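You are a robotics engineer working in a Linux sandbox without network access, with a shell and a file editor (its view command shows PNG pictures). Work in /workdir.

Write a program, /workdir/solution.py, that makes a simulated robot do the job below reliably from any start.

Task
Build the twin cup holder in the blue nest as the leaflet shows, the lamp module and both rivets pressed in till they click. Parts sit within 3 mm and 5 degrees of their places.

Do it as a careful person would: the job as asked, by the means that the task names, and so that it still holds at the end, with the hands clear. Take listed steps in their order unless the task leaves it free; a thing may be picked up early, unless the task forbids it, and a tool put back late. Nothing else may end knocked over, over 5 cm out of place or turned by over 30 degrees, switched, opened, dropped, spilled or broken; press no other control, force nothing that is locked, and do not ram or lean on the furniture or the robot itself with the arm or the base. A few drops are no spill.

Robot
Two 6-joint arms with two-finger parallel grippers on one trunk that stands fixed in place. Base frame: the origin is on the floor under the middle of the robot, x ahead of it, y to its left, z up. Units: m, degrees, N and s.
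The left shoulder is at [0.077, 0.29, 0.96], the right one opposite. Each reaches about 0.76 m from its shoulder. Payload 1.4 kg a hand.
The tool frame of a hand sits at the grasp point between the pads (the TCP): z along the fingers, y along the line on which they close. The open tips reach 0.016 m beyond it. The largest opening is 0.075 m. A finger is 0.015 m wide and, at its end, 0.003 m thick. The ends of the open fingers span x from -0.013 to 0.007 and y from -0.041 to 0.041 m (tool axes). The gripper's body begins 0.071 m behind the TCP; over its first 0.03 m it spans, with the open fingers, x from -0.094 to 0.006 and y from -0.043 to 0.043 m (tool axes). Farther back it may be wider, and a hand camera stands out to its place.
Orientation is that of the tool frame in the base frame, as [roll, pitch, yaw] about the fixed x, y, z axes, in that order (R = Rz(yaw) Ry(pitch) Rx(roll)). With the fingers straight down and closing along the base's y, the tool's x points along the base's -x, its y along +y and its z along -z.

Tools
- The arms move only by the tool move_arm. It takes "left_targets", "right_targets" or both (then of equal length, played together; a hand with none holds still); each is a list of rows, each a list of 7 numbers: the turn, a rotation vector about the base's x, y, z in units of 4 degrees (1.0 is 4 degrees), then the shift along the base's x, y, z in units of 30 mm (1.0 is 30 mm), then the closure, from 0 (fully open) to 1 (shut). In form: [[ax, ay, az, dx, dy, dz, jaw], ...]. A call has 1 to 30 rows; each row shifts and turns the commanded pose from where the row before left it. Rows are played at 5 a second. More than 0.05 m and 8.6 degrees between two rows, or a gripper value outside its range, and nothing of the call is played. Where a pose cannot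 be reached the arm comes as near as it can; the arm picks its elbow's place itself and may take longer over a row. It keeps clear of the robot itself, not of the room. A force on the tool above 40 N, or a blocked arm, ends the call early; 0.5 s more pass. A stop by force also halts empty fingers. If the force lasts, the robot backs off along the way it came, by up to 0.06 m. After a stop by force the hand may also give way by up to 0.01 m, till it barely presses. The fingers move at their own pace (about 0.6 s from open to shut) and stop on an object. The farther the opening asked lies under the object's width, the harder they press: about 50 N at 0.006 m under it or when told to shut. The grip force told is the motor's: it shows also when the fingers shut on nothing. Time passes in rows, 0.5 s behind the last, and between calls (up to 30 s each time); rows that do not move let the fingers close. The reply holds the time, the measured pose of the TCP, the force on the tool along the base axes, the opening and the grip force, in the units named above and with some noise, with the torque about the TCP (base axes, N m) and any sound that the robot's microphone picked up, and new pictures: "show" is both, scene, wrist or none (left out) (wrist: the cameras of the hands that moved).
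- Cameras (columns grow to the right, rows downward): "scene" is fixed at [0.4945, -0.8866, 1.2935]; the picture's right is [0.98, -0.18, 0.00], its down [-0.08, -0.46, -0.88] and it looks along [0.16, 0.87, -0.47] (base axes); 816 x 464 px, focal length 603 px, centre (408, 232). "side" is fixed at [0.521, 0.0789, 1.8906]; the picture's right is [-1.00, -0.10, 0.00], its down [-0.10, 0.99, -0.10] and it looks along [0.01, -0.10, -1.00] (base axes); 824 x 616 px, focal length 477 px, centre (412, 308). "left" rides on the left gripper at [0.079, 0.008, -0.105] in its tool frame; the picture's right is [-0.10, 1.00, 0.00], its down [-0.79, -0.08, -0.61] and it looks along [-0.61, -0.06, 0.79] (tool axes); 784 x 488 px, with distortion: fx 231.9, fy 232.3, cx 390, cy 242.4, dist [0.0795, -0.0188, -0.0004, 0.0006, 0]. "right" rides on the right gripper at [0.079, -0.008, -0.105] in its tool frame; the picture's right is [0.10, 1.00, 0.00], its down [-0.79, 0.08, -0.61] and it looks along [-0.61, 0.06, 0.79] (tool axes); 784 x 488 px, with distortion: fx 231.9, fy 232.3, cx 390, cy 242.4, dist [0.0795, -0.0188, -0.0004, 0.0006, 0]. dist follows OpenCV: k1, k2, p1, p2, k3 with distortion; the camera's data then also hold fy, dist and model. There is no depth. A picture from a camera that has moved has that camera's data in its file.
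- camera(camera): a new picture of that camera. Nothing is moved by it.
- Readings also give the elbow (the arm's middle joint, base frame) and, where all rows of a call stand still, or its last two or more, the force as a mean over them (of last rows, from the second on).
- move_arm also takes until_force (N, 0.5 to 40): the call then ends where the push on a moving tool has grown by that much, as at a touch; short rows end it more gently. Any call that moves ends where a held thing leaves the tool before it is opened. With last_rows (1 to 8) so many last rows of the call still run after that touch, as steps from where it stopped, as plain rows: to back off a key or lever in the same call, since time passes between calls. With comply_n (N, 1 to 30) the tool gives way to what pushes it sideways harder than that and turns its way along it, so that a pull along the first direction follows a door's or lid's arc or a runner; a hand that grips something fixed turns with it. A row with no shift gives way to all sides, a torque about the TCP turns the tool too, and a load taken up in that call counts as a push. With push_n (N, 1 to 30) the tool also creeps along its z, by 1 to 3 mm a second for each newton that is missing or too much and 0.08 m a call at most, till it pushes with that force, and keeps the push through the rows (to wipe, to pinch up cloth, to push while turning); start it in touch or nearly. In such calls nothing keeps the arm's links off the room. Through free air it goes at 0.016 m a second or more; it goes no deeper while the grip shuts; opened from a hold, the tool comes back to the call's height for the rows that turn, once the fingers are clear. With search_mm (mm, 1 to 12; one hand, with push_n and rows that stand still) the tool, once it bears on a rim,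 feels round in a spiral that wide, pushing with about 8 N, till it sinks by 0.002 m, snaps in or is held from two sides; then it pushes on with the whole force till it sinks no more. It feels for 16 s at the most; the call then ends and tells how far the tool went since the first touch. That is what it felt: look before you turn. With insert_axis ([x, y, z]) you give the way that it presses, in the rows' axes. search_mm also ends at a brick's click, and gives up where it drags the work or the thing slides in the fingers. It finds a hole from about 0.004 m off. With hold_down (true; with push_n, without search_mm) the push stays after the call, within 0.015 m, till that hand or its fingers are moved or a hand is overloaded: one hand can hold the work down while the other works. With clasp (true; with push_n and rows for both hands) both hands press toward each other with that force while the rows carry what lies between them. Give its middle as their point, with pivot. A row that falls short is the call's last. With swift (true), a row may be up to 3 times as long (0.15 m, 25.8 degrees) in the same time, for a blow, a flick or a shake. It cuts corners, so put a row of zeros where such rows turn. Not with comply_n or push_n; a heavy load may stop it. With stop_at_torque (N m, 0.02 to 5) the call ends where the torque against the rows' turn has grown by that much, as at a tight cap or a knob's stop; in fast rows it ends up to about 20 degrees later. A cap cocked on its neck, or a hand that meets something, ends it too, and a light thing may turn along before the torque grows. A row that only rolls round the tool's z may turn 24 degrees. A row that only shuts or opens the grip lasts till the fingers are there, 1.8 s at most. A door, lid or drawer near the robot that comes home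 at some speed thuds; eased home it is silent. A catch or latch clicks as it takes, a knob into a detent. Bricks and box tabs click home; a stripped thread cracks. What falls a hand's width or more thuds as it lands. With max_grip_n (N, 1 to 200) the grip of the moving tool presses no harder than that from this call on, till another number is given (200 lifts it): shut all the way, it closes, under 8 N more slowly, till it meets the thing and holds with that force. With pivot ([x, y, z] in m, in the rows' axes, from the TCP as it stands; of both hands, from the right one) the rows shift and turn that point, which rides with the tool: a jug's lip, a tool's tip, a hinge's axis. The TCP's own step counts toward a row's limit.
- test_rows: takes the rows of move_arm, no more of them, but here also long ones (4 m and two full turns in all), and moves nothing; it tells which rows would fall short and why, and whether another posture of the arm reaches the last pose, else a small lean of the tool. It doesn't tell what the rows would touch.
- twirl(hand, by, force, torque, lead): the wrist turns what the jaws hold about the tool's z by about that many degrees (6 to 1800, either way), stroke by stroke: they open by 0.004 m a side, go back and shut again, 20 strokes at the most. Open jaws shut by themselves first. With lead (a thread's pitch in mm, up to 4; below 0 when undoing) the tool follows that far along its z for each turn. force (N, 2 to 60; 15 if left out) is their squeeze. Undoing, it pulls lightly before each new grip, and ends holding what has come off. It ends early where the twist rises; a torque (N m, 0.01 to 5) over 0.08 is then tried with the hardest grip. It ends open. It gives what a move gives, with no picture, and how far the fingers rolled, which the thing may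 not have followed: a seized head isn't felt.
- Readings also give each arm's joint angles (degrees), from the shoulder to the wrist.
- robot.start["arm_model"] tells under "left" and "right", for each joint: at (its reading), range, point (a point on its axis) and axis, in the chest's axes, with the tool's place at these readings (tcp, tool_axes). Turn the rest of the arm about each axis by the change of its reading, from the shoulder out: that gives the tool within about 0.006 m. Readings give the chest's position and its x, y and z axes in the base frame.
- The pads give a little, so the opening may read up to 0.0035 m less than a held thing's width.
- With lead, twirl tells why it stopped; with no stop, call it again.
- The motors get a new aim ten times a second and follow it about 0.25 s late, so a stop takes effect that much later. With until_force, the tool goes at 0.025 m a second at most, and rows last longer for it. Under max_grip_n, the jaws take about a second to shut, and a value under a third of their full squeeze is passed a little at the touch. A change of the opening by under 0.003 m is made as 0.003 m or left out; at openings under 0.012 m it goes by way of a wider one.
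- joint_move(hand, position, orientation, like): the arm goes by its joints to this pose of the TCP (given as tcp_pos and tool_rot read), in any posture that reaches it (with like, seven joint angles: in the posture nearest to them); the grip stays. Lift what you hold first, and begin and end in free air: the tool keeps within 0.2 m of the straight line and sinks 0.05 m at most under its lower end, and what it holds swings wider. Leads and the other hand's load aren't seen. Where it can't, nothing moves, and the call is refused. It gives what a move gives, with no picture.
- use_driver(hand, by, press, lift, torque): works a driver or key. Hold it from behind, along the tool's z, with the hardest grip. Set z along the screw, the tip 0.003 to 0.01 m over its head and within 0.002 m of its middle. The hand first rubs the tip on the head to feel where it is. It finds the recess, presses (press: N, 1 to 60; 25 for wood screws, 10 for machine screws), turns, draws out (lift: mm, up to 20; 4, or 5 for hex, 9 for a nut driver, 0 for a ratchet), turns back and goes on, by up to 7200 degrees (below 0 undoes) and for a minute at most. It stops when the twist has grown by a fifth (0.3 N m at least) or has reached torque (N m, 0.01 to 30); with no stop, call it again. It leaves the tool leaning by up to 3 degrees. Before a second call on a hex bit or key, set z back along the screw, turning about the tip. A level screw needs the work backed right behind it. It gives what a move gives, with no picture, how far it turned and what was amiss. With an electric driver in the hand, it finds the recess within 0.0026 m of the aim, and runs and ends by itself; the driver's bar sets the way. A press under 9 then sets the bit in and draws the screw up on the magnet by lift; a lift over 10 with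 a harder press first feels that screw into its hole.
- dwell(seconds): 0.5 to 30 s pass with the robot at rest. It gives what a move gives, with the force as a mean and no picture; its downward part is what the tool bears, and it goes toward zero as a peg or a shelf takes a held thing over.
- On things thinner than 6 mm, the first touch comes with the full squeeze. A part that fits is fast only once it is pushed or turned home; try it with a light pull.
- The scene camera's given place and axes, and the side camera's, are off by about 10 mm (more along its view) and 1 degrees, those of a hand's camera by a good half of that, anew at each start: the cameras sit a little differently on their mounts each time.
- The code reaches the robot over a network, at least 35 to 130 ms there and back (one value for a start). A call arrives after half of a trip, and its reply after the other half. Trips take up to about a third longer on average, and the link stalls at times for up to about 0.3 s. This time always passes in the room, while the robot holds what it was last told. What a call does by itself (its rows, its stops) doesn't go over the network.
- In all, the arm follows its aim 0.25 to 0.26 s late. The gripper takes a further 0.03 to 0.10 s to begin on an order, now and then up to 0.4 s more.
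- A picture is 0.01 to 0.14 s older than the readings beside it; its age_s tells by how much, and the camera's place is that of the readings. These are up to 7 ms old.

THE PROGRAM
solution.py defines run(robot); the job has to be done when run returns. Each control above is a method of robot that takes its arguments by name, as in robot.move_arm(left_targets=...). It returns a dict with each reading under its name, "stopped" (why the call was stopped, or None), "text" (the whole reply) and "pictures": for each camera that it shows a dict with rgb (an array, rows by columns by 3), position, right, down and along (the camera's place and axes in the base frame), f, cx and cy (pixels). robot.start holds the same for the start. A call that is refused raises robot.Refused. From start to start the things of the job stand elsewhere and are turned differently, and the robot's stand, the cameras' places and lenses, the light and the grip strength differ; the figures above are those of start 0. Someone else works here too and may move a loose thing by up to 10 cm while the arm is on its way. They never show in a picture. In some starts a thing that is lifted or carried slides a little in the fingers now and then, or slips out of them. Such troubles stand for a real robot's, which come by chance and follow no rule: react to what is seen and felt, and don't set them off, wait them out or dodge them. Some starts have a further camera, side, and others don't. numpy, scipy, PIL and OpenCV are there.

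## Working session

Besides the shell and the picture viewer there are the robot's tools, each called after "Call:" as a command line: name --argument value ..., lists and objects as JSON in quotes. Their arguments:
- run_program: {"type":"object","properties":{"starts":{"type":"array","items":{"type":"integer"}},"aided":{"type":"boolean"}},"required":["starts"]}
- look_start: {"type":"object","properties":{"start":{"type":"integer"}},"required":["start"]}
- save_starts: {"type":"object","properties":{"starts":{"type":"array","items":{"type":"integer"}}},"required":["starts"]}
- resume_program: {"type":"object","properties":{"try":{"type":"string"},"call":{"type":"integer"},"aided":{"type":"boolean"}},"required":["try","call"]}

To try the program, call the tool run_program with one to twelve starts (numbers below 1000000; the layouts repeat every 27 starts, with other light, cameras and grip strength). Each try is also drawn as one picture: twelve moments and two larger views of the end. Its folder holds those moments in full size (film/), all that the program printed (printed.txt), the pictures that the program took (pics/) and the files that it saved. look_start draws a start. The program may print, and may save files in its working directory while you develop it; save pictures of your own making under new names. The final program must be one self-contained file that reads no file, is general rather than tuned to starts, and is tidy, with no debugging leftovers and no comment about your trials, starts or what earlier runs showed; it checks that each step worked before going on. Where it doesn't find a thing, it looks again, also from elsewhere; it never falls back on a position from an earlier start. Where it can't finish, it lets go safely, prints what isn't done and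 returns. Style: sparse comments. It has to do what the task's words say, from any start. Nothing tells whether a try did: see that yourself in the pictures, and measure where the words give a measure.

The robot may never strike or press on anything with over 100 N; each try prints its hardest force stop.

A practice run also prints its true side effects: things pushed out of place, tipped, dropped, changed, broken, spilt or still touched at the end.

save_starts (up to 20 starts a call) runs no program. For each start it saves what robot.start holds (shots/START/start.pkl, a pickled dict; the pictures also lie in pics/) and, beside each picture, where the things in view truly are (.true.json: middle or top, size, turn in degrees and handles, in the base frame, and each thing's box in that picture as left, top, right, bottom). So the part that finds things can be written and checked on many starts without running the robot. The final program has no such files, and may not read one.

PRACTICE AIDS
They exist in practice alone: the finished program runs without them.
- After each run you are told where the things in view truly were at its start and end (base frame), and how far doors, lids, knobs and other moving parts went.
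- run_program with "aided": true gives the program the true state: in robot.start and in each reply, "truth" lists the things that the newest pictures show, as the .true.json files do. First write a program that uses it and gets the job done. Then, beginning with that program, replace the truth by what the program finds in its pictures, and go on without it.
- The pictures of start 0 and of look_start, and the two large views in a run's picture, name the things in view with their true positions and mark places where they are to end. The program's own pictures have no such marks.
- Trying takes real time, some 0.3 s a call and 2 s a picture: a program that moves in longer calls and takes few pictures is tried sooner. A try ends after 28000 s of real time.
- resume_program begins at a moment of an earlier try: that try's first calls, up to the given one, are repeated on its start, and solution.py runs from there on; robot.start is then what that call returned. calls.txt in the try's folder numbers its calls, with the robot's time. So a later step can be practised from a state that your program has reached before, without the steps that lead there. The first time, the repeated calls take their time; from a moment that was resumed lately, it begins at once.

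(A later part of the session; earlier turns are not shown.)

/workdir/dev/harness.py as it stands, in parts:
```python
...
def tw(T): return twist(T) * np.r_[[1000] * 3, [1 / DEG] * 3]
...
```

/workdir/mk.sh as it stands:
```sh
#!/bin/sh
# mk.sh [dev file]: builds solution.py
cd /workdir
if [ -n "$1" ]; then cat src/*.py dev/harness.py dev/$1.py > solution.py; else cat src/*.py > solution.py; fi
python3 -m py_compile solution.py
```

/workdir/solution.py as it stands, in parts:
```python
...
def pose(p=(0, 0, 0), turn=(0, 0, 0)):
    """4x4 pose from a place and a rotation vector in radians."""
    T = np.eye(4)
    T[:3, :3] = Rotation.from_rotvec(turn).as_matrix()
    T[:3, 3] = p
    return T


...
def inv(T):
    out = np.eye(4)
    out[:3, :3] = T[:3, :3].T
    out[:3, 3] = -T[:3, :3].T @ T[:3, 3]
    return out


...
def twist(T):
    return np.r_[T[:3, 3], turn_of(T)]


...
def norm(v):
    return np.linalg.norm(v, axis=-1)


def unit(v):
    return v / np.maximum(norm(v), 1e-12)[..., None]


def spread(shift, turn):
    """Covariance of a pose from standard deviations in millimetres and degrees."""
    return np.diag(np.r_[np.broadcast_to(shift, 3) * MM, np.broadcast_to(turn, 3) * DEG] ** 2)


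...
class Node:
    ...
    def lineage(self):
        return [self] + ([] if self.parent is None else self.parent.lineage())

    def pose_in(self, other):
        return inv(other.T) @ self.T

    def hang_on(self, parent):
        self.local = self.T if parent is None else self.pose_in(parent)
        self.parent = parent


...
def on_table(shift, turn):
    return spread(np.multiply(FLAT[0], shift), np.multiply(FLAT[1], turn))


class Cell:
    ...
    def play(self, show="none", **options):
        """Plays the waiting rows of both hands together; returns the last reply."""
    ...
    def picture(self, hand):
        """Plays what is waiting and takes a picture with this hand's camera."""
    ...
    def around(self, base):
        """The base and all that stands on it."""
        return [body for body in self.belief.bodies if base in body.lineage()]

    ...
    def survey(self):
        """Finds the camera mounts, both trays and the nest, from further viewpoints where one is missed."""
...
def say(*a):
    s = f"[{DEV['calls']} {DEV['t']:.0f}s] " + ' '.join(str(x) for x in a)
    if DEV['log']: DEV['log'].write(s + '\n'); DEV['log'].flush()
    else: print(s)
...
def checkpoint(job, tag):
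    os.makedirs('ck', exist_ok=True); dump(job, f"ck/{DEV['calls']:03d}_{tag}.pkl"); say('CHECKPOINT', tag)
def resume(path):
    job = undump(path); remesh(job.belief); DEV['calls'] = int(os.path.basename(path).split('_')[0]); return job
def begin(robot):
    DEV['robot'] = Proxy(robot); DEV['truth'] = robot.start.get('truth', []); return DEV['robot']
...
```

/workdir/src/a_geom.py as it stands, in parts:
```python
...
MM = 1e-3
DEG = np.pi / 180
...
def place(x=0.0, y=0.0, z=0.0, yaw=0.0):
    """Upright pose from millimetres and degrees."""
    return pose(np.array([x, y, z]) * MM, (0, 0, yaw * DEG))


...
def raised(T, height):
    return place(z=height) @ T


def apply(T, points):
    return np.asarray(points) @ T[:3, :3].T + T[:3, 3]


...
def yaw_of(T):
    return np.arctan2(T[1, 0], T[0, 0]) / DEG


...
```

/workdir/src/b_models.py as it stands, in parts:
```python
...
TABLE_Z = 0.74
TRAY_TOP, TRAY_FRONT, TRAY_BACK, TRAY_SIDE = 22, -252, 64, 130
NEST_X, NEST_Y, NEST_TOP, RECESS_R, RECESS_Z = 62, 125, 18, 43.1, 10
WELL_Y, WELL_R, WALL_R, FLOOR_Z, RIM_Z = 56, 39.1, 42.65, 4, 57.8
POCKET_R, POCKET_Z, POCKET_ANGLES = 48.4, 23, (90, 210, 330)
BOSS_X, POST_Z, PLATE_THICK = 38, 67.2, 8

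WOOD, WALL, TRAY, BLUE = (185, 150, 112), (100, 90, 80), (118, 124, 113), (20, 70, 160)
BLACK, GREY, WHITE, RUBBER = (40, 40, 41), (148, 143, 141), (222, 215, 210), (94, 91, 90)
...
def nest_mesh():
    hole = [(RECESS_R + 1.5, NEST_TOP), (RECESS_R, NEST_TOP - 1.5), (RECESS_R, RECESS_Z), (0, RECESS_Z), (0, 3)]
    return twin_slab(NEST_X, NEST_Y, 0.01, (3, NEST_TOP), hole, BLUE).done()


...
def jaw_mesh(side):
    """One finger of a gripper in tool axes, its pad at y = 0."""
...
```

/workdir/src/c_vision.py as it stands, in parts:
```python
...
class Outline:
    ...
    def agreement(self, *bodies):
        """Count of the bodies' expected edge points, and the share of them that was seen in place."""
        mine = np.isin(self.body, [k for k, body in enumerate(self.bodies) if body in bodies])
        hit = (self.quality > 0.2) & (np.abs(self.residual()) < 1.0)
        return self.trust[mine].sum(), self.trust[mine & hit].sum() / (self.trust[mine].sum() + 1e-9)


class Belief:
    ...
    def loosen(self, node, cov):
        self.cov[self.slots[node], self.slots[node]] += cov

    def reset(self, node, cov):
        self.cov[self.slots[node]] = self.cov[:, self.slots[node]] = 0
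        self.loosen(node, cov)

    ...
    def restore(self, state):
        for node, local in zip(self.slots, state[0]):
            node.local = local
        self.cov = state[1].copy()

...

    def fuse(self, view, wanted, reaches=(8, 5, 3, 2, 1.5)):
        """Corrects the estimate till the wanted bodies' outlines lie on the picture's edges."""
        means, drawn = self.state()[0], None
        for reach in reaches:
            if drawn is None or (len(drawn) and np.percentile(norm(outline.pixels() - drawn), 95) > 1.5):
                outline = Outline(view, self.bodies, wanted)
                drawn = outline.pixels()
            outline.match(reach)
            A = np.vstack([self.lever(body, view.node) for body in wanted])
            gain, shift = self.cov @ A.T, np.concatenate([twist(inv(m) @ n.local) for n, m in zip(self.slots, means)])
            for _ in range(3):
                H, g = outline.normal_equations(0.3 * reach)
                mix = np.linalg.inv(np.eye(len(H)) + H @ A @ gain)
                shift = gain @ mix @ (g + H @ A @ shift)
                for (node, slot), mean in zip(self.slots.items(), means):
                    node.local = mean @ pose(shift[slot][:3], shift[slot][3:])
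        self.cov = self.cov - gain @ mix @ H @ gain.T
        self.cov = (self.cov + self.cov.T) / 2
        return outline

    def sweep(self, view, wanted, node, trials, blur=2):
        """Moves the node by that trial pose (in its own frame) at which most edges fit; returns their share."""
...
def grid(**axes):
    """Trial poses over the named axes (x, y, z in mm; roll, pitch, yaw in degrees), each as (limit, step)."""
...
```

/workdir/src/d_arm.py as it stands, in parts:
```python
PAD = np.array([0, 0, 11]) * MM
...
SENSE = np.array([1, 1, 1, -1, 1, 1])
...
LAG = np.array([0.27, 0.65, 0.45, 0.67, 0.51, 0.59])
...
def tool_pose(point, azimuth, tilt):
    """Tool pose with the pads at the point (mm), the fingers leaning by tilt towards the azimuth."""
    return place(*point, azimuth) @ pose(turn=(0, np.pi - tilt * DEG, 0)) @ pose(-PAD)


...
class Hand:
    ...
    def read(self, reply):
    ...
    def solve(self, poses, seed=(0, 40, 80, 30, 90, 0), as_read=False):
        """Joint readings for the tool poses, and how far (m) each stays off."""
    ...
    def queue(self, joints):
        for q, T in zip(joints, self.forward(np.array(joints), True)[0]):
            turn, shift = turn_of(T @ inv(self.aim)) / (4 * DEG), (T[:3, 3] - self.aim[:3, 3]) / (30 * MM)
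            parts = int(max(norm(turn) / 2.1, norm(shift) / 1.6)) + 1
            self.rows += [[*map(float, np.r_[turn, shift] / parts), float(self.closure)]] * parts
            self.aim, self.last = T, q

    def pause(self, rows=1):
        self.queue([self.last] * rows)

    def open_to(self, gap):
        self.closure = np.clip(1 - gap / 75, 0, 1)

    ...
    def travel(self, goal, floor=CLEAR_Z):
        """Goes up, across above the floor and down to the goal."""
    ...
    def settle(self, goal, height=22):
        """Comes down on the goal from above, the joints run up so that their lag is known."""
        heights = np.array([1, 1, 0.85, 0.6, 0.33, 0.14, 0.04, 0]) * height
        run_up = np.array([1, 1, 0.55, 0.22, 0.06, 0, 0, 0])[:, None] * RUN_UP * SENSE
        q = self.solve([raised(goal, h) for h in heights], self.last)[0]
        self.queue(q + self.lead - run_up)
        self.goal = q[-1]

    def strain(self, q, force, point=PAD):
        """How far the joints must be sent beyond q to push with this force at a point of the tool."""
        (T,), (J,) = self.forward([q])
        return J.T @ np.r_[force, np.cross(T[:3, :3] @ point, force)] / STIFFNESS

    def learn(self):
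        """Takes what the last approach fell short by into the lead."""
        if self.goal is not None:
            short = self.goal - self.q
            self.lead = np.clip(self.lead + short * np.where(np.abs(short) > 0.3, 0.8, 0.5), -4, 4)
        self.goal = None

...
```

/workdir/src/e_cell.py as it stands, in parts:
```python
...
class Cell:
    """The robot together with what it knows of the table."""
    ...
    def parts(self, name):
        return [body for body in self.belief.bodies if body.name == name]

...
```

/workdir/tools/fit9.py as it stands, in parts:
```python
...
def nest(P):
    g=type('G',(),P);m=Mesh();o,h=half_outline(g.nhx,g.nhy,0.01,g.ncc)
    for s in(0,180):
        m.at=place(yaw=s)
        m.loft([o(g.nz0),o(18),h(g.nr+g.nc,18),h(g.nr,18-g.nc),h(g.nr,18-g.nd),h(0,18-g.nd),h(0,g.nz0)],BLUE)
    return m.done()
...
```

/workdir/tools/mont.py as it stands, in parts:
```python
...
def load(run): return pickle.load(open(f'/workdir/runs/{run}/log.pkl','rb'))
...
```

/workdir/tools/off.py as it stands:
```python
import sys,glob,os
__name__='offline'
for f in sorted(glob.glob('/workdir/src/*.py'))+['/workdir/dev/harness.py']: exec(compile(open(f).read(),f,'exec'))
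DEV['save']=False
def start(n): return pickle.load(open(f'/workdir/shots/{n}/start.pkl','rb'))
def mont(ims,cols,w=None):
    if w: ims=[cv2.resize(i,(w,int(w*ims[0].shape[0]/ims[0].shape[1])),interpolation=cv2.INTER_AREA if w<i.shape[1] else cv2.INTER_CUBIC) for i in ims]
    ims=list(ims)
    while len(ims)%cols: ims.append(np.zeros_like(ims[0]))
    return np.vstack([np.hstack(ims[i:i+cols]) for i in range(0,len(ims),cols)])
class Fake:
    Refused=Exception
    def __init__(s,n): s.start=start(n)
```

View /workdir/v/m.png

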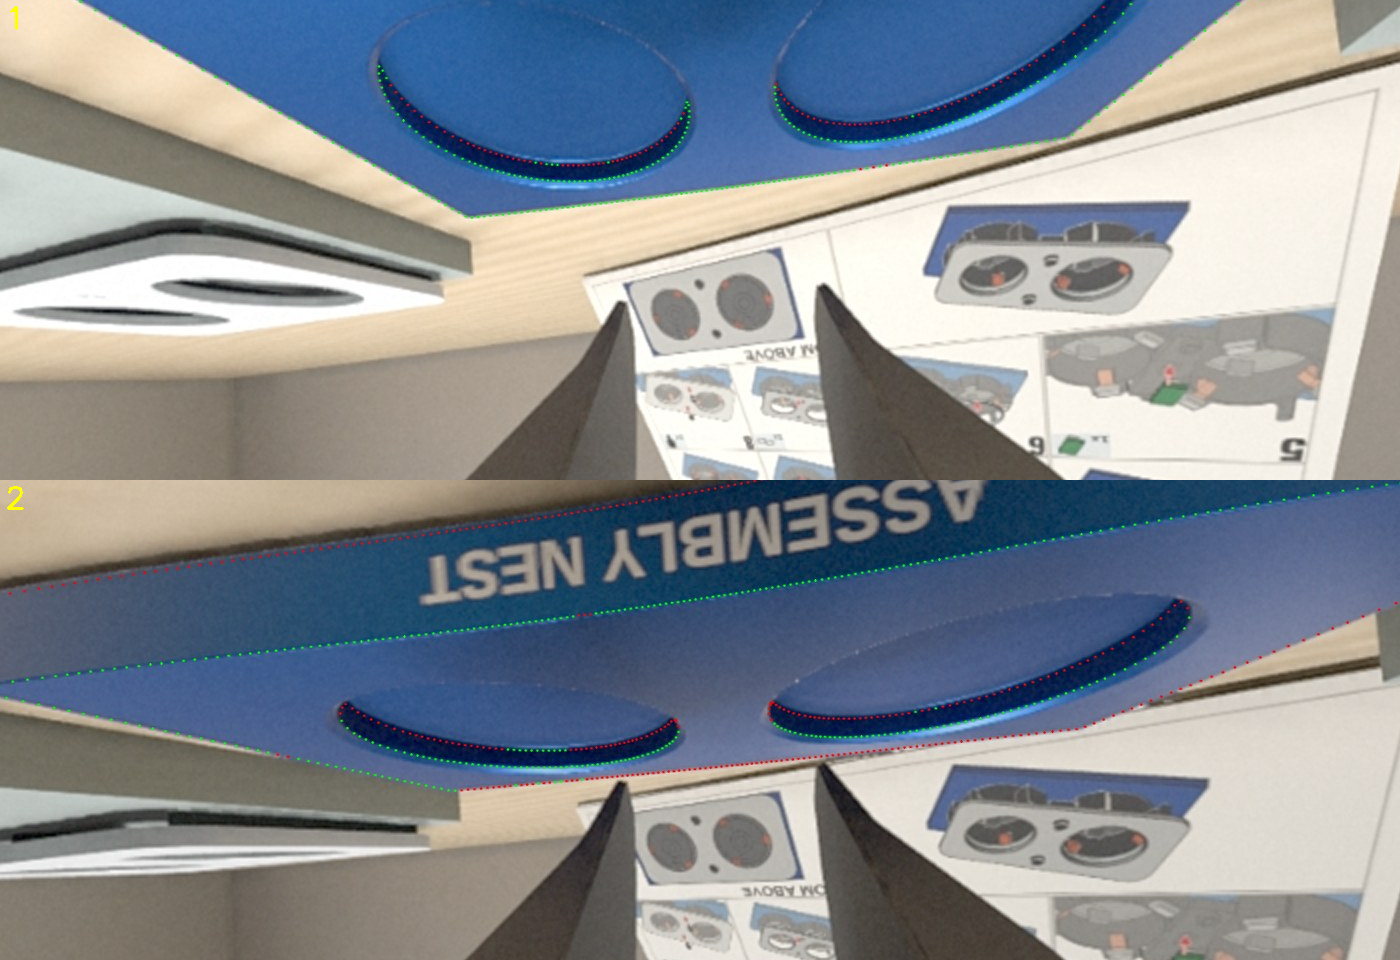

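```bash
cd /workdir; python3 - <<'E'
s=open('src/b_models.py').read()
s=s.replace("62, 125, 18, 43.1, 10","62, 125, 18, 43.1, 9").replace("(20, 70, 160)","(45, 85, 160)")
s=s.replace("(0, RECESS_Z), (0, 3)]","(0, RECESS_Z), (0, 2)]").replace("0.01, (3, NEST_TOP)","0.01, (2, NEST_TOP)")
open('src/b_models.py','w').write(s)
E
cat > src/f_plan.py <<'E'


class Kind:
    """How a sort of part is held and how it goes in; lengths in millimetres."""

    def __init__(self, grips, play, entry, turns=1):
        self.grips, self.play, self.entry = grips, play, entry
        self.turns = [place(yaw=360 * k / turns) for k in range(turns)]


# A grip is x, y, the height of the lowest fingertip corner, the azimuth and the width, in the part's frame.
KINDS = {
    "nest": Kind([(-5, 0, RECESS_Z + 1, a, 25.5) for a in (0, -6, 6, -12, 12)], 24, 9),
    "housing": Kind([(0, 0, 38, 0, 33.8)], 18, NEST_TOP - RECESS_Z, 2),
    "mat": Kind([(22.5, 0, 9, 0, 15), (22.5, 0, 9, 90, 4.4), (22.5, 0, 9, -90, 4.4)], 14, RIM_Z - FLOOR_Z),
    "finger": Kind([(0, 0, 36, 0, 20), (0, 0, 36, 180, 20), (0, 0, 36, 90, 10), (0, 0, 36, -90, 10)], 14,
                   RIM_Z - POCKET_Z),
    "lamp": Kind([(0, 0, 1.5, 0, 17.6), (0, 0, 1.5, 90, 27.7)], 12, 12, 2),
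    "ring": Kind([(0, 40.8, 1, 0, 3.7), (0, -40.8, 1, 0, 3.7)], 14, 9.3, 24),
    "plate": Kind([(0, 0, -1.5, 0, 33)], 18, 6, 2),
    "rivet": Kind([(0, 0, 2, 0, 16)], 12, 18, 24),
}
TILTS = np.arange(10, 52.1, 3)
TIP = np.array([6.4, 0, 16]) * MM


def grip_pose(grip, tilt):
    x, y, low, azimuth, _ = grip
    rise = (TIP - PAD) / MM @ [np.sin(tilt * DEG), 0, np.cos(tilt * DEG)]
    return tool_pose((x, y, low + rise), azimuth, tilt)


class Relief:
    """Height map of the table and all on it, to keep the hand clear."""
    CORNER, SIZE = np.array([150, -700]), (1400, 750)

    def __init__(self, bodies):
        faces = np.vstack([apply(b.T, b.mesh.V)[b.mesh.F[b.mesh.N @ b.T[2, :3] > 0.1]] for b in bodies]) / MM
        height = np.full(self.SIZE, TABLE_Z / MM, np.float32)
        for face in faces[np.argsort(faces[:, :, 2].max(1))]:
            cv2.fillConvexPoly(height, np.round(face[:, :2] - self.CORNER).astype(np.int32), face[:, 2].max())
        self.maps = {m: cv2.dilate(height, np.ones((2 * m - 1, 2 * m - 1))) for m in (1, 3, 6)}
        rings = jaw_mesh(1).V[4:-4].reshape(-1, 4, 3)
        self.jaw = np.vstack([rings[:-1] * t + rings[1:] * (1 - t) for t in (0, 0.25, 0.5, 0.75)]).reshape(-1, 3)
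        body = [(x, y * s, z) for x in (-94, -45, 6) for y, z in ((0, -71), (43, -71), (66, -101)) for s in (-1, 1)]
        body += [(79 + 18 * np.cos(a), y, -105 + 18 * np.sin(a)) for a in np.arange(8) * np.pi / 4
                 for y in range(-28, 29, 8)]
        self.body = np.array(body) * MM

    def depth(self, tools, points, margin):
        X = (points @ tools[:, :3, :3].transpose(0, 2, 1) + tools[:, None, :3, 3]) / MM
        cell = np.clip(np.round(X[..., :2] - self.CORNER).astype(int), 0, np.array(self.SIZE[::-1]) - 1)
        return (self.maps[margin][cell[..., 1], cell[..., 0]] - X[..., 2]).max(1)

    def crowding(self, tools, gap):
        """A cost for each tool pose: none in the clear, over 50 where the hand would touch something."""
        jaws = np.vstack([(self.jaw + [0, gap / 2 * MM, 0]) * [1, s, 1] for s in (-1, 1)])
        return (50 * (self.depth(tools, jaws, 1) > 0.3) + 2 * (self.depth(tools, jaws, 3) > 0.3)
                + 50 * (self.depth(tools, self.body, 3) > -2) + 3 * (self.depth(tools, self.body, 6) > -7))


def awkwardness(hand, tools, rise, relief, gap):
    """Cost of working at each tool pose, and up to `rise` above it."""
    room = np.minimum(hand.room(tools), hand.room(raised(tools, rise)))
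    return np.maximum(0, 16 - room) ** 2 / 30 + 50 * (room < 1) + relief.crowding(tools, gap)


def choose_grip(hand, part, seat, relief):
    """The cheapest way for a hand to take a part to its seat: cost, grip, tilt, and the turns at both ends."""
    kind, options = KINDS[part.name], []
    for grip in kind.grips:
        cost, turns = TILTS / 8, []
        for T, rise, gap in ((part.T, 50, grip[4] + kind.play), (seat, kind.entry + 30, grip[4] + 6)):
            tools = np.array([T @ turn @ grip_pose(grip, tilt) for tilt in TILTS for turn in kind.turns])
            costs = awkwardness(hand, tools, rise, relief, gap).reshape(len(TILTS), -1)
            cost = cost + costs.min(1)
            turns.append(costs.argmin(1))
        k = cost.argmin()
        options.append((cost[k], grip, TILTS[k], kind.turns[turns[0][k]], kind.turns[turns[1][k]]))
    return min(options, key=lambda option: option[0])


def seats(side):
    """Where the parts of one side belong, in the housing's frame."""
    well = place(y=side * WELL_Y)
    return {"mat": [raised(well, FLOOR_Z)], "ring": [raised(well, RIM_Z)],
            "finger": [well @ place(yaw=side * angle) @ place(POCKET_R, 0, POCKET_Z) for angle in POCKET_ANGLES],
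            "lamp": [place(z=RIM_Z)], "plate": [place(z=POST_Z)],
            "rivet": [place(side * BOSS_X, 0, POST_Z + PLATE_THICK)]}
E
cat > tools/plan.py <<'E'
exec(open('/workdir/tools/off.py').read())
import json
def layout(st):
    T={}
    for x in glob.glob(f'/workdir/shots/{st}/**/*.true.json',recursive=True):
        for t in json.load(open(x))['things']: T[t['name']]=t
    c=Cell(Fake(st))
    for h,n in zip(c.hands,('holder housing','trim plate')):
        t=T[n];c.trays[h].local=place(t['centre'][0]*1000,t['centre'][1]*1000,762,t['yaw']+90)
    t=T['assembly nest'];c.nest.local=place(t['centre'][0]*1000,t['centre'][1]*1000,740,t['yaw']+90)
    return c
def relief(c): return Relief([b for b in c.belief.bodies if b.name not in('jaw','palm')])
def sim(c,B,verbose=True):
    out=[]
    def do(h,part,parent,local):
        o=choose_grip(h,part,parent.T@local,relief(c))
        az=lambda T:(yaw_of(T)+o[1][3]+180)%360-180
        out.append((o[0],'%s%s %.0f t%d %d>%d'%(h.name[0],part.name[:3],o[0],o[2],az(part.T@o[3]),az(parent.T@local@o[4]))))
        part.parent,part.local=parent,local@(o[4] if part.name in('ring','rivet') else np.eye(4))
    o=min([choose_grip(h,c.nest,B,relief(c)) for h in c.hands],key=lambda o:o[0]);out.append((o[0],'nest %.0f t%d a%d'%(o[0],o[2],o[1][3])))
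    c.nest.local=B;H=c.parts('housing')[0]
    do(c.hands[0],H,c.nest,place(z=RECESS_Z))
    for n in('mat','finger','lamp','ring','plate','rivet'):
        for h in c.hands:
            for p,s in zip([p for p in c.kits[h] if p.name==n],seats(h.side)[n]): do(h,p,H,s)
    return out
if sys.argv[1:]:
  for st in eval(sys.argv[1]):
    c=layout(st);t=time.time()
    f=[apply(c.trays[h].T,np.array([TRAY_FRONT,-h.side*TRAY_SIDE,0])*MM)/MM for h in c.hands]
    m=(f[0]+f[1])/2;B=place(max(440,m[0]+25),m[1],740,eval(sys.argv[2]))
    print(st,tw(B)[[0,1,5]],' | '.join(s for _,s in sim(c,B)),'%.0fs'%(time.time()-t))
E
python3 tools/plan.py "[0,2,11,12,26,20]" 0
```

```text
0 [461.23  51.57   0.  ] nest 6 t46 a-12 | lhou 5 t43 -1>0 | lmat 4 t34 -1>0 | rmat 4 t34 -2>0 | lfin 1 t10 -91>0 | lfin 1 t10 89>-59 | lfin 2 t16 -1>-30 | rfin 1 t10 88>0 | rfin 2 t13 -92>59 | rfin 4 t28 -2>30 | rlam 4 t28 -2>0 | lrin 1 t10 29>30 | rrin 1 t10 28>90 | rpla 7 t43 -2>0 | lriv 2 t19 -1>-45 | rriv 2 t19 -2>45 6s
2 [470.48  -5.19   0.  ] nest 8 t52 a-12 | lhou 6 t43 0>0 | lmat 4 t34 0>0 | rmat 4 t34 -6>0 | lfin 1 t10 -90>0 | lfin 1 t10 90>-59 | lfin 3 t22 0>-30 | rfin 1 t10 84>0 | rfin 1 t10 -96>59 | rfin 3 t22 -6>30 | rlam 2 t19 -6>0 | lrin 1 t10 30>30 | rrin 1 t10 24>90 | rpla 7 t43 -6>0 | lriv 4 t28 0>-45 | rriv 2 t13 -21>0 6s
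11 [440.     0.96   0.  ] nest 3 t25 a12 | lhou 2 t19 -8>0 | lmat 4 t31 -8>0 | rmat 4 t31 1>0 | lfin 1 t10 -98>0 | lfin 1 t10 82>-59 | lfin 2 t16 -8>-30 | rfin 1 t10 91>0 | rfin 1 t10 -89>59 | rfin 2 t16 1>30 | rlam 2 t13 1>0 | lrin 1 t10 -8>30 | rrin 1 t10 1>30 | rpla 3 t22 1>0 | lriv 3 t19 -8>-30 | rriv 1 t10 1>0 6s
12 [471.49  99.1    0.  ] nest 6 t49 a-12 | lhou 6 t43 4>0 | lmat 4 t34 4>0 | rmat 4 t34 -5>0 | lfin 1 t10 4>90 | lfin 1 t10 94>-59 | lfin 2 t13 4>-30 | rfin 3 t19 85>0 | rfin 11 t19 -95>59 | rfin 5 t34 -5>30 | rlam 5 t40 -5>0 | lrin 1 t10 49>30 | rrin 2 t19 -5>90 | rpla 8 t46 -5>0 | lriv 2 t16 4>-30 | rriv 4 t28 -5>45 5s
26 [459.73 145.57   0.  ] nest 4 t34 a-12 | lhou 7 t43 -1>0 | lmat 4 t34 -1>0 | rmat 5 t40 -2>0 | lfin 1 t10 -1>90 | lfin 1 t10 89>-59 | lfin 1 t10 -1>-30 | rfin 3 t25 88>0 | rfin 96 t22 -92>59 | rfin 5 t40 -2>30 | rlam 6 t46 88>90 | lrin 1 t10 44>30 | rrin 3 t25 -2>90 | rpla 10 t46 -2>0 | lriv 1 t10 -1>0 | rriv 4 t34 -2>45 3s
20 [440.   -68.87   0.  ] nest 4 t31 a12 | lhou 4 t34 1>0 | lmat 4 t34 1>0 | rmat 4 t34 3>0 | lfin 1 t10 -89>0 | lfin 2 t13 91>-59 | lfin 3 t25 1>-30 | rfin 1 t10 93>0 | rfin 1 t10 -87>59 | rfin 1 t10 3>30 | rlam 1 t10 3>0 | lrin 1 t10 1>30 | rrin 1 t10 3>30 | rpla 6 t34 3>0 | lriv 4 t31 1>-45 | rriv 1 t10 -12>0 3s
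```

```bash
cd /workdir; python3 tools/plan.py "[12,26]" 15;python3 tools/plan.py "[12,26]" -15; python3 tools/plan.py "[1,3,4,5,6,7,8,9,10,13,14,15,16,17,18,19,21,22,23,24,25]" 0 | sed 's/ [-0-9]*>[-0-9]*//g'
```

```text
12 [471.49  99.1   15.  ] nest 6 t49 a-12 | lhou 6 t43 4>15 | lmat 4 t34 4>15 | rmat 4 t34 -5>15 | lfin 1 t10 -86>15 | lfin 1 t10 94>-45 | lfin 1 t10 4>-15 | rfin 3 t25 85>15 | rfin 12 t19 -95>75 | rfin 5 t37 -5>45 | rlam 4 t34 -5>15 | lrin 1 t10 49>45 | rrin 3 t22 -5>-15 | rpla 8 t46 -5>15 | lriv 2 t16 4>-44 | rriv 3 t25 -5>45 3s
26 [459.73 145.57  15.  ] nest 4 t34 a-12 | lhou 7 t43 -1>15 | lmat 4 t34 -1>15 | rmat 5 t37 -2>15 | lfin 1 t10 -91>15 | lfin 1 t10 89>-45 | lfin 1 t10 -1>-15 | rfin 4 t28 88>15 | rfin 107 t25 -92>75 | rfin 5 t43 -2>45 | rlam 5 t43 -2>15 | lrin 1 t10 44>45 | rrin 4 t31 -2>45 | rpla 8 t46 -2>15 | lriv 1 t10 -1>15 | rriv 4 t31 -2>45 3s
12 [471.49  99.1  -15.  ] nest 6 t49 a-12 | lhou 6 t43 4>-15 | lmat 4 t34 4>-15 | rmat 4 t34 -5>-15 | lfin 1 t10 4>75 | lfin 1 t10 94>-75 | lfin 2 t16 4>-45 | rfin 2 t16 85>-15 | rfin 12 t19 -95>45 | rfin 4 t34 -5>15 | rlam 4 t34 85>75 | lrin 1 t10 49>15 | rrin 2 t10 -80>-45 | rpla 11 t46 -5>-15 | lriv 2 t16 4>-30 | rriv 4 t28 -5>45 3s
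26 [459.73 145.57 -15.  ] nest 4 t34 a-12 | lhou 7 t43 -1>-15 | lmat 4 t34 -1>-15 | rmat 6 t43 -2>-15 | lfin 1 t10 -1>75 | lfin 1 t10 89>-75 | lfin 1 t10 -1>-45 | rfin 3 t25 88>-15 | rfin 106 t25 -92>45 | rfin 5 t40 -2>15 | rlam 5 t40 88>75 | lrin 1 t10 44>15 | rrin 3 t22 -2>90 | rpla 222 t52 -2>-15 | lriv 1 t10 -1>-15 | rriv 4 t34 -2>45 3s
1 [440.    -1.32   0.  ] nest 5 t37 a12 | lhou 4 t31 | lmat 4 t34 | rmat 4 t34 | lfin 1 t10 | lfin 1 t10 | lfin 2 t16 | rfin 1 t10 | rfin 1 t10 | rfin 2 t16 | rlam 2 t13 | lrin 1 t10 | rrin 1 t10 | rpla 5 t25 | lriv 3 t22 | rriv 1 t10 3s
3 [463.19  46.73   0.  ] nest 5 t43 a-12 | lhou 6 t43 | lmat 4 t34 | rmat 4 t34 | lfin 1 t10 | lfin 1 t10 | lfin 2 t16 | rfin 1 t10 | rfin 2 t13 | rfin 4 t28 | rlam 3 t25 | lrin 1 t10 | rrin 1 t10 | rpla 7 t40 | lriv 2 t19 | rriv 2 t19 3s
4 [440.    -7.23   0.  ] nest 5 t40 a-12 | lhou 4 t34 | lmat 4 t34 | rmat 4 t34 | lfin 1 t10 | lfin 1 t10 | lfin 2 t19 | rfin 1 t10 | rfin 1 t10 | rfin 2 t16 | rlam 1 t10 | lrin 1 t10 | rrin 1 t10 | rpla 6 t31 | lriv 3 t22 | rriv 1 t10 3s
5 [440.   -0.6   0. ] nest 5 t37 a12 | lhou 4 t34 | lmat 4 t34 | rmat 4 t34 | lfin 1 t10 | lfin 1 t10 | lfin 2 t16 | rfin 1 t10 | rfin 1 t10 | rfin 2 t16 | rlam 2 t13 | lrin 1 t10 | rrin 1 t10 | rpla 6 t28 | lriv 3 t19 | rriv 1 t10 3s
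6 [440.     7.87   0.  ] nest 5 t37 a-12 | lhou 4 t31 | lmat 4 t34 | rmat 4 t34 | lfin 1 t10 | lfin 1 t10 | lfin 2 t16 | rfin 1 t10 | rfin 1 t10 | rfin 2 t19 | rlam 2 t13 | lrin 1 t10 | rrin 1 t10 | rpla 6 t28 | lriv 2 t19 | rriv 1 t10 3s
7 [455.29   2.75   0.  ] nest 7 t52 a12 | lhou 5 t40 | lmat 4 t34 | rmat 4 t34 | lfin 1 t10 | lfin 1 t10 | lfin 2 t19 | rfin 1 t10 | rfin 1 t10 | rfin 3 t19 | rlam 2 t16 | lrin 1 t10 | rrin 1 t10 | rpla 7 t40 | lriv 3 t22 | rriv 1 t10 3s
8 [450.24  65.12   0.  ] nest 5 t37 a-12 | lhou 5 t43 | lmat 4 t34 | rmat 4 t34 | lfin 1 t10 | lfin 1 t10 | lfin 2 t13 | rfin 1 t10 | rfin 2 t13 | rfin 4 t28 | rlam 4 t28 | lrin 1 t10 | rrin 1 t10 | rpla 7 t43 | lriv 2 t16 | rriv 2 t19 3s
9 [440.   -61.23   0.  ] nest 4 t31 a12 | lhou 4 t34 | lmat 4 t34 | rmat 4 t34 | lfin 1 t10 | lfin 1 t10 | lfin 3 t25 | rfin 1 t10 | rfin 1 t10 | rfin 1 t10 | rlam 1 t10 | lrin 1 t10 | rrin 1 t10 | rpla 6 t34 | lriv 4 t28 | rriv 1 t10 3s
10 [448.05  58.72   0.  ] nest 5 t43 a-12 | lhou 5 t40 | lmat 4 t34 | rmat 4 t34 | lfin 1 t10 | lfin 1 t10 | lfin 2 t13 | rfin 1 t10 | rfin 2 t10 | rfin 3 t25 | rlam 3 t25 | lrin 1 t10 | rrin 1 t10 | rpla 7 t43 | lriv 2 t16 | rriv 2 t19 3s
13 [462.12 -11.05   0.  ] nest 7 t52 a12 | lhou 5 t43 | lmat 4 t31 | rmat 4 t31 | lfin 1 t10 | lfin 1 t10 | lfin 3 t22 | rfin 1 t10 | rfin 1 t10 | rfin 3 t19 | rlam 2 t16 | lrin 1 t10 | rrin 1 t10 | rpla 5 t37 | lriv 3 t25 | rriv 1 t10 3s
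14 [440.     0.46   0.  ] nest 5 t37 a12 | lhou 4 t31 | lmat 4 t34 | rmat 4 t34 | lfin 1 t10 | lfin 1 t10 | lfin 2 t16 | rfin 1 t10 | rfin 1 t10 | rfin 2 t16 | rlam 2 t13 | lrin 1 t10 | rrin 1 t10 | rpla 5 t25 | lriv 3 t19 | rriv 1 t10 3s
15 [440.   0.   0.] nest 4 t31 a12 | lhou 2 t19 | lmat 4 t31 | rmat 4 t31 | lfin 1 t10 | lfin 1 t10 | lfin 2 t16 | rfin 1 t10 | rfin 1 t10 | rfin 2 t16 | rlam 2 t13 | lrin 1 t10 | rrin 1 t10 | rpla 3 t22 | lriv 3 t19 | rriv 1 t10 3s
16 [460.93  -3.36   0.  ] nest 6 t46 a12 | lhou 5 t40 | lmat 4 t34 | rmat 4 t34 | lfin 1 t10 | lfin 1 t10 | lfin 3 t22 | rfin 1 t10 | rfin 1 t10 | rfin 3 t22 | rlam 2 t16 | lrin 1 t10 | rrin 1 t10 | rpla 8 t46 | lriv 3 t25 | rriv 2 t19 3s
17 [440.    -6.66   0.  ] nest 5 t37 a12 | lhou 4 t31 | lmat 4 t34 | rmat 4 t34 | lfin 1 t10 | lfin 1 t10 | lfin 2 t19 | rfin 1 t10 | rfin 1 t10 | rfin 2 t16 | rlam 1 t10 | lrin 1 t10 | rrin 1 t10 | rpla 6 t31 | lriv 3 t22 | rriv 1 t10 3s
18 [440.   -22.45   0.  ] nest 5 t40 a6 | lhou 4 t31 | lmat 4 t34 | rmat 4 t34 | lfin 1 t10 | lfin 1 t10 | lfin 3 t19 | rfin 1 t10 | rfin 1 t10 | rfin 2 t16 | rlam 1 t10 | lrin 1 t10 | rrin 1 t10 | rpla 6 t31 | lriv 3 t22 | rriv 1 t10 3s
19 [440.   -53.87   0.  ] nest 4 t31 a12 | lhou 4 t31 | lmat 4 t34 | rmat 4 t34 | lfin 1 t10 | lfin 1 t10 | lfin 3 t25 | rfin 1 t10 | rfin 1 t10 | rfin 2 t10 | rlam 1 t10 | lrin 1 t10 | rrin 1 t10 | rpla 6 t31 | lriv 4 t28 | rriv 1 t10 3s
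21 [440.    13.34   0.  ] nest 5 t43 a-12 | lhou 4 t31 | lmat 4 t34 | rmat 4 t34 | lfin 1 t10 | lfin 1 t10 | lfin 2 t16 | rfin 1 t10 | rfin 1 t10 | rfin 2 t19 | rlam 2 t13 | lrin 1 t10 | rrin 1 t10 | rpla 6 t31 | lriv 2 t19 | rriv 1 t10 3s
22 [458.26  94.5    0.  ] nest 5 t37 a-12 | lhou 6 t43 | lmat 4 t34 | rmat 4 t34 | lfin 1 t10 | lfin 1 t10 | lfin 2 t10 | rfin 2 t16 | rfin 10 t16 | rfin 4 t34 | rlam 5 t37 | lrin 1 t10 | rrin 2 t10 | rpla 7 t40 | lriv 2 t13 | rriv 3 t25 4s
23 [454.65  84.71   0.  ] nest 5 t43 a-6 | lhou 5 t43 | lmat 4 t34 | rmat 4 t34 | lfin 1 t10 | lfin 1 t10 | lfin 2 t10 | rfin 2 t13 | rfin 3 t16 | rfin 4 t31 | rlam 4 t34 | lrin 1 t10 | rrin 1 t10 | rpla 7 t43 | lriv 2 t13 | rriv 3 t22 3s
24 [464.73  92.34   0.  ] nest 5 t37 a-12 | lhou 6 t43 | lmat 4 t34 | rmat 4 t34 | lfin 1 t10 | lfin 1 t10 | lfin 2 t13 | rfin 2 t19 | rfin 9 t19 | rfin 4 t34 | rlam 5 t37 | lrin 1 t10 | rrin 2 t10 | rpla 7 t43 | lriv 2 t16 | rriv 3 t25 3s
25 [448.92  34.63   0.  ] nest 6 t43 a-12 | lhou 5 t40 | lmat 4 t34 | rmat 4 t34 | lfin 1 t10 | lfin 1 t10 | lfin 2 t16 | rfin 1 t10 | rfin 1 t10 | rfin 3 t22 | rlam 3 t22 | lrin 1 t10 | rrin 1 t10 | rpla 7 t40 | lriv 2 t19 | rriv 2 t13 3s
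```

```bash
cd /workdir; python3 - <<'E'
s=open('src/c_vision.py').read()
s=s.replace('''    def fuse(self, view, wanted, reaches=(8, 5, 3, 2, 1.5)):
        """Corrects the estimate till the wanted bodies' outlines lie on the picture's edges."""
        means, drawn = self.state()[0], None''','''    def fuse(self, view, wanted, reaches=(8, 5, 3, 2, 1.5), prior=None):
        """Corrects the estimate till the wanted bodies' outlines lie on the picture's edges."""
        means, drawn = (prior or self.state())[0], None''')
open('src/c_vision.py','w').write(s)
s=open('src/d_arm.py').read()
s=s.replace('''    def strain(self''','''    def plunge(self, goal, rows=4):
        """Goes straight down from a settled pose."""
        height = (self.tool.T[2, 3] - goal[2, 3]) / MM
        heights = height * (1 - np.linspace(0, 1, max(rows, int(height / 8)) + 1)[1:]) ** 1.3
        self.queue(self.solve([raised(goal, h) for h in heights], self.q)[0] + self.lead)
        self.goal = None

    def rise(self, height):
        """Goes straight up, the joints that turn back first taking up their lag."""
        heights = np.r_[0, 2, 5, np.arange(10, height, 10), height]
        q = self.solve([raised(self.tool.T, h) for h in heights], self.q)[0]
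        lead = self.lead + LAG * (np.tanh(q[3] - q[0]) - SENSE)
        self.queue(q + lead)

    def strain(self''')
s=s.replace('''    def learn(self):''','''    def bear(self, q, force, rows=3):
        """Aims at the joint readings q while pushing with a force."""
        self.queue(np.linspace(self.last, q + self.lead - SENSE * LAG + self.strain(q, force), rows + 1)[1:])

    def learn(self):''')
open('src/d_arm.py','w').write(s)
E
cat > src/g_job.py <<'E'


class Lost(Exception):
    """A part is not where it was thought to be."""


def level(T, height):
    return place(*T[:2, 3] / MM, height / MM, yaw_of(T))


def towards(T, goal, shift, turn):
    """The pose that lies at most so many millimetres and degrees from T on the way to the goal."""
    way, angle = (goal[:3, 3] - T[:3, 3]) / MM, yaw_of(inv(T) @ goal)
    way *= min(1, shift / max(norm(way), 1e-6))
    return place(*way) @ T @ place(yaw=np.clip(angle, -turn, turn))


def astray(part, T):
    """How far (mm) the part's corners lie sideways from where they would be at the pose T."""
    return norm((apply(part.T, part.mesh.V) - apply(T, part.mesh.V))[:, :2]).max() / MM


class Job(Cell):
    def __init__(self, robot):
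        super().__init__(robot)
        self.housing, self.home, self.fitted = self.parts("housing")[0], None, []

    def relief(self):
        return Relief([b for b in self.belief.bodies if not any(hand.tool in b.lineage() for hand in self.hands)])

    def park(self, hand):
        hand.travel(tool_pose((330, hand.side * 380, 980), 0, 10))

    def look(self, hand, thing):
        """Takes a picture and fits what is held and the thing with all around it."""
        view, group = self.picture(hand), self.around(thing.lineage()[-1])
        wanted = group + ([] if hand.held is None else self.around(hand.held))
        state = self.belief.state()
        outline = self.belief.fuse(view, wanted, (6, 4, 3, 2, 1.5))
        if outline.agreement(*group)[1] < 0.5:
            self.belief.restore(state)
            self.belief.loosen(hand.tool, spread(5, 0.5))
            self.belief.sweep(view, group, hand.tool, grid(x=(14, 2), y=(14, 2), z=(15, 3)))
            outline = self.belief.fuse(view, wanted, (5, 3, 2, 1.5), state)
            if outline.agreement(*group)[1] < 0.35:
                self.belief.restore(state)
                raise Lost(thing)
        return outline

    def fetch(self, hand, part, grip, tilt):
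        """Lowers the open fingers round a part and grips it."""
        kind, held = KINDS[part.name], grip_pose(grip, tilt)
        top = part.mesh.V[:, 2].max() / MM - grip[2]
        for other in self.hands:
            if other is not hand:
                self.park(other)
        hand.open_to(grip[4] + kind.play)
        hand.travel(raised(part.T @ held, top + 55))
        hand.settle(raised(part.T @ held, top + 30))
        self.look(hand, part)
        for _ in range(4):
            hand.settle(raised(part.T @ held, top + 4))
            outline = self.look(hand, part)
            miss = (hand.tool.T - raised(part.T @ held, top + 4))[:3, 3] / MM
            say('fetch miss', miss, hand.lead)
            if norm(miss) < 2:
                break
        if outline.agreement(part)[1] < 0.3:
            raise Lost(part)
        hand.plunge(part.T @ held)
        self.play()
        say('at part', tw(inv(part.T @ held) @ hand.tool.T))
        hand.open_to(0)
        hand.pause(2)
        self.play()
        say('gap', hand.gap)
        if abs(hand.gap + 0.7 - grip[4]) > 2.6:
            raise Lost(part)
        hand.grip.local = pose(PAD)
        ideal = inv(held @ pose(PAD))
        off = twist(part.pose_in(hand.grip) @ inv(ideal)) * [1, 0, 1, 0, 1, 0]
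        part.parent, part.local, hand.held = hand.grip, pose(off[:3], off[3:]) @ ideal, part
        self.belief.reset(part, spread(0, 0))
        self.belief.reset(hand.grip, spread((1, 0.5, 1), (0.7, 2, 0.7)))

    def let_go(self, hand, parent, gap):
        part, hand.held = hand.held, None
        part.hang_on(parent)
        self.belief.reset(part, spread(1.5, 2))
        hand.open_to(gap)
        hand.pause(2)
        self.play()
        hand.lead = SENSE * LAG
        hand.rise(45)

    def draw_nest(self):
        """Draws the nest to the table's front, where the hands can work on it from above."""
        corners = [apply(self.trays[h].T, np.array([TRAY_FRONT, -h.side * TRAY_SIDE, 0]) * MM) for h in self.hands]
        x, y, _ = np.mean(corners, 0) / MM
        goal, relief = place(max(440, x + 25), y, TABLE_Z / MM), self.relief()
        options = [(choose_grip(hand, self.nest, goal, relief), hand) for hand in self.hands]
        (cost, grip, tilt, _, _), hand = min(options, key=lambda option: option[0][0])
        say('nest', hand.name, cost, grip, tilt, tw(goal))
        self.fetch(hand, self.nest, grip, tilt)
        self.home, pull = level(self.nest.T, TABLE_Z), 12
        for _ in range(16):
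            here = level(self.nest.T, TABLE_Z)
            way = (goal - here)[:3, 3]
            say('drag', tw(here), pull, hand.last - hand.q)
            if way[0] > -6 * MM:
                break
            target = towards(here, goal, 40, 6)
            q = hand.solve([target @ hand.tool.pose_in(self.nest)], hand.q)[0][0]
            hand.bear(q, pull * (unit(way) + [0, 0, 0.55]), 5)
            self.play()
            pull = np.clip(pull + 0.1 * (target - self.nest.T)[:3, 3] @ unit(way) / MM, 6, 24)
        hand.bear(hand.q, np.zeros(3))
        self.play()
        self.let_go(hand, None, 45)
        self.nest.local = level(self.nest.T, TABLE_Z)
        self.belief.reset(self.nest, on_table(8, 4))
        hand.travel(tool_pose(self.nest.T[:3, 3] / MM + [20, 0, 130], 0, 15))
        self.look(hand, self.nest)
        say('nest at', tw(self.nest.T))

    def lower(self, hand, part, parent, seat):
        """Lines the held part up over its seat and puts it in; tells whether it went in."""
        entry = KINDS[part.name].entry

        def over(height):
            return raised(parent.T @ seat, height) @ hand.tool.pose_in(part)

        hand.settle(over(entry + 22))
        self.look(hand, parent)
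        for k in range(7):
            hand.settle(over(entry + 3.5))
            self.look(hand, parent)
            say('place miss', astray(part, parent.T @ seat).round(2), tw(inv(parent.T @ seat) @ part.T), hand.lead, 'grip', tw(inv(pose(PAD)) @ hand.grip.local))
            if astray(part, parent.T @ seat) < 0.9 + 0.15 * k:
                break
        hand.plunge(over(-2))
        self.play()
        say('plunged', tw(inv(parent.T @ seat) @ part.T))
        self.look(hand, parent)
        say('seen', tw(inv(parent.T @ seat) @ part.T))
        return (inv(parent.T @ seat) @ part.T)[2, 3] < (entry - 4) * MM

    def press(self, hand, part, parent, seat):
        q = hand.solve([parent.T @ seat @ hand.tool.pose_in(part)], hand.q)[0][0]
        for force in (6, 10, 14, 18, 22, 26, 30):
            hand.bear(q, np.array([0, 0, -force]))
            reply = self.play()
            say('press', force, hand.force, hand.last - hand.q, tw(inv(parent.T @ seat) @ part.T))
            if "click" in reply["text"] or reply["stopped"]:
                break
        hand.bear(hand.q, np.array([0, 0, -1]))
        self.play()

    def install(self, owner, name, parent, seat):
        relief = self.relief()
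        loose = [part for part in self.kits[owner] + self.parts(name) if part.name == name and part not in self.fitted]
        options = []
        for hand in sorted(self.hands, key=lambda hand: hand is not owner):
            for part in loose:
                if not options or min(option[0] for option in options) > 8:
                    options.append((*choose_grip(hand, part, parent.T @ seat, relief), hand, part))
        cost, grip, tilt, turn, twirl, hand, part = min(options, key=lambda option: option[0])
        say('INSTALL', name, hand.name, cost, grip, tilt, yaw_of(turn), yaw_of(twirl))
        part.local, seat = part.local @ turn, seat @ twirl
        self.fetch(hand, part, grip, tilt)
        hand.rise(30)
        hand.travel(raised(parent.T @ seat, KINDS[name].entry + 45) @ hand.tool.pose_in(part))
        for _ in range(4):
            if self.lower(hand, part, parent, seat):
                break
            hand.rise(25)
        if name in ("lamp", "rivet"):
            self.press(hand, part, parent, seat)
        self.let_go(hand, parent, grip[4] + 7)
        self.look(hand, parent)
        say('RESULT', name, tw(inv(seat) @ part.local))
        self.fitted.append(part)

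    def steps(self):
        left, right = self.hands
        steps = [(left, "housing", self.nest, place(z=RECESS_Z))]
        for name in ("mat", "finger", "lamp", "ring", "plate", "rivet"):
            for hand in [right] if name in ("lamp", "plate") else self.hands:
                steps += [(hand, name, self.housing, seat) for seat in seats(hand.side)[name]]
        return steps
E
cat > dev/t4.py <<'E'
def run(robot):
    r=begin(robot)
    if FROM: 
        c = resume(FROM)
        for hand in c.hands: hand.read(robot.start)
    else:
        c=Job(r);c.survey();checkpoint(c,'survey')
    if c.home is None: c.draw_nest();c.play() if any(h.rows for h in c.hands) else 0;checkpoint(c,'drawn')
    for k,s in list(enumerate(c.steps()))[len(c.fitted):UPTO]:
        c.install(*s);checkpoint(c,f'{k}{s[1]}')
E
cat > go.sh <<'E'
#!/bin/sh
# go.sh RUN CALL UPTO : builds the dev solution that resumes from that run's checkpoint (RUN '-' = from the start)
cd /workdir
./mk.sh ${4:-t4}
if [ "$1" = "-" ]; then echo "FROM=None;UPTO=$3" >> solution.py; else f=$(ls /workdir/runs/$1*/ck/$(printf %03d $2)_*); echo "FROM='$f';UPTO=$3" >> solution.py; echo $f; fi
E
chmod +x go.sh; ./go.sh - 0 3
```

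```text
(no output)
```

Call:
run_program --starts '[2]'

```text
start 2: the program crashed; ended at 43 s after 20 calls; force stops 0; side effects: none; picture: runs/015_start2/film.png
truly, at the start (base frame, m): assembly nest middle [0.681, 0.002, 0.749], turned -106.0 degrees; holder housing middle [0.689, 0.289, 0.798], turned -90.0 degrees; trim plate middle [0.691, -0.325, 0.773], turned -96.0 degrees; well mat middle [0.555, 0.376, 0.774], turned -90.0 degrees; light ring middle [0.555, 0.265, 0.773], turned -90.0 degrees; centring finger middle [0.463, 0.38, 0.774], turned -90.0 degrees; centring finger middle [0.462, 0.325, 0.774], turned -90.0 degrees; centring finger middle [0.462, 0.27, 0.774], turned -90.0 degrees; well mat middle [0.567, -0.224, 0.774], turned -96.0 degrees; light ring middle [0.555, -0.335, 0.773], turned -96.0 degrees; centring finger middle [0.475, -0.212, 0.774], turned -96.0 degrees; centring finger middle [0.47, -0.267, 0.774], turned -96.0 degrees; centring finger middle [0.464, -0.321, 0.774], turned -96.0 degrees; push rivet middle [0.554, 0.179, 0.758], turned -90.0 degrees; push rivet middle [0.546, -0.42, 0.758], turned -96.0 degrees; lamp module middle [0.463, -0.387, 0.761], turned -96.0 degrees
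truly, at the end (base frame, m): assembly nest middle [0.476, -0.001, 0.749], turned -101.0 degrees; holder housing middle [0.689, 0.289, 0.798], turned -90.0 degrees; trim plate middle [0.691, -0.325, 0.773], turned -96.0 degrees; well mat middle [0.555, 0.376, 0.774], turned -90.0 degrees; light ring middle [0.555, 0.265, 0.773], turned -90.0 degrees; centring finger middle [0.463, 0.38, 0.774], turned -90.0 degrees; centring finger middle [0.462, 0.325, 0.774], turned -90.0 degrees; centring finger middle [0.462, 0.27, 0.774], turned -90.0 degrees; well mat middle [0.567, -0.224, 0.774], turned -96.0 degrees; light ring middle [0.555, -0.335, 0.773], turned -96.0 degrees; centring finger middle [0.475, -0.212, 0.774], turned -96.0 degrees; centring finger middle [0.47, -0.267, 0.774], turned -96.0 degrees; centring finger middle [0.464, -0.321, 0.774], turned -96.0 degrees; push rivet middle [0.554, 0.179, 0.758], turned -90.0 degrees; push rivet middle [0.546, -0.42, 0.758], turned -96.0 degrees; lamp module middle [0.463, -0.387, 0.761], turned -96.0 degrees
Traceback (most recent call last):
  File "solution.py", line 1250, in run
    if c.home is None: c.draw_nest();c.play() if any(h.rows for h in c.hands) else 0;checkpoint(c,'drawn')
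                       ~~~~~~~~~~~^^
  File "solution.py", line 1108, in draw_nest
    self.look(hand, self.nest)
    ~~~~~~~~~^^^^^^^^^^^^^^^^^
  File "solution.py", line 1032, in look
    raise Lost(thing)
<run_path>.Lost: <<run_path>.Node object at 0x7f2f07206580>
```

```bash
cd /workdir; cat runs/015_start2/log.txt | cut -c1-200
```

```text
[2 4s] fit 1 0.1s jaw:126/0.86/1.8 jaw:126/0.70/2.0
[2 4s] fit 2 0.4s tray:200/0.72/6.1 mat:51/0.95/5.0 ring:65/0.57/5.1 rivet:21/0.96/5.3 finger:30/0.72/4.5 finger:33/0.69/4.5 finger:30/0.69/4.4 housing:245/0.88/6.1
[3 5s] fit 3 0.1s jaw:110/0.70/4.4 jaw:111/0.92/4.5
[3 5s] fit 4 0.3s tray:200/0.75/15.0 mat:59/0.94/12.8 ring:68/0.69/8.5 rivet:12/0.56/5.3 finger:25/0.83/5.3 finger:27/0.80/7.5 finger:24/0.77/9.8 plate:244/0.72/15.0 lamp:22/0.97/2.9
[5 9s] fit 5 0.1s jaw:125/0.91/0.1 jaw:124/0.96/0.1
[5 9s] fit 6 0.3s tray:125/0.52/4.5 mat:52/0.94/4.1 ring:148/0.72/3.8 rivet:34/0.85/3.7 finger:13/1.00/3.5 housing:322/0.87/4.5
[5 9s] fit 7 0.1s nest:243/0.93/4.5
[6 11s] fit 8 0.0s jaw:109/0.91/0.1 jaw:108/0.95/0.1
[6 11s] fit 9 0.3s tray:137/0.75/12.2 mat:80/0.98/10.8 ring:128/0.77/11.0 finger:38/0.75/10.7 finger:46/0.66/10.5 plate:304/0.70/12.0
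[6 11s] fit 10 0.1s nest:226/0.82/3.3
[6 11s] CHECKPOINT survey
[6 11s] nest left 7.241135481887128 (-5, 0, 10, -12, 25.5) 52.0 [466.17  -7.69 740.     0.     0.     0.  ]
[8 18s] fit 11 0.3s nest:625/0.02/2.4
[8 18s] fit 12 0.2s nest:680/0.80/2.0
[9 21s] fit 13 0.2s nest:751/0.65/0.4
[9 21s] fetch miss [-0.08 -1.78  0.98] [ 0.18  1.19 -0.24 -0.3   0.34  0.59]
[10 23s] fit 14 0.2s nest:753/0.66/0.3
[10 23s] fetch miss [ 0.98 -1.52  0.21] [ 0.15  0.86  0.31 -0.3   0.4   0.48]
[11 25s] at part [ 0.49 -0.67 -1.12  0.07  0.18 -0.11]
[12 27s] gap 25.8
[12 27s] drag [679.11  -6.22 740.     0.     0.   -15.86] 12 [ 0.17  1.4  -0.26  0.67 -0.2  -0.8 ]
[13 28s] drag [636.95 -10.66 740.     0.     0.   -10.9 ] 11.78120902754851 [ 2.36 -1.19  0.56  4.66 -4.28  1.43]
[14 30s] drag [594.54 -12.71 740.     0.     0.    -5.76] 11.544548855455403 [ 2.32 -1.17  1.24  3.64 -3.44  0.97]
[15 32s] drag [551.97 -13.99 740.     0.     0.    -0.72] 11.295631282405465 [ 2.11 -1.13  1.22  3.93 -2.87  0.53]
[16 33s] drag [510.11 -14.03 740.     0.     0.    -0.58] 11.121755137444135 [ 1.98 -1.12  1.41  4.06 -2.61  0.24]
[17 35s] drag [468.8  -10.19 740.     0.     0.    -0.44] 10.977833904968179 [ 1.73 -0.96  1.45  4.48 -2.23  0.08]
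[20 43s] fit 15 0.3s nest:570/0.12/1.2
[20 43s] fit 16 0.2s nest:645/0.16/5.2
```

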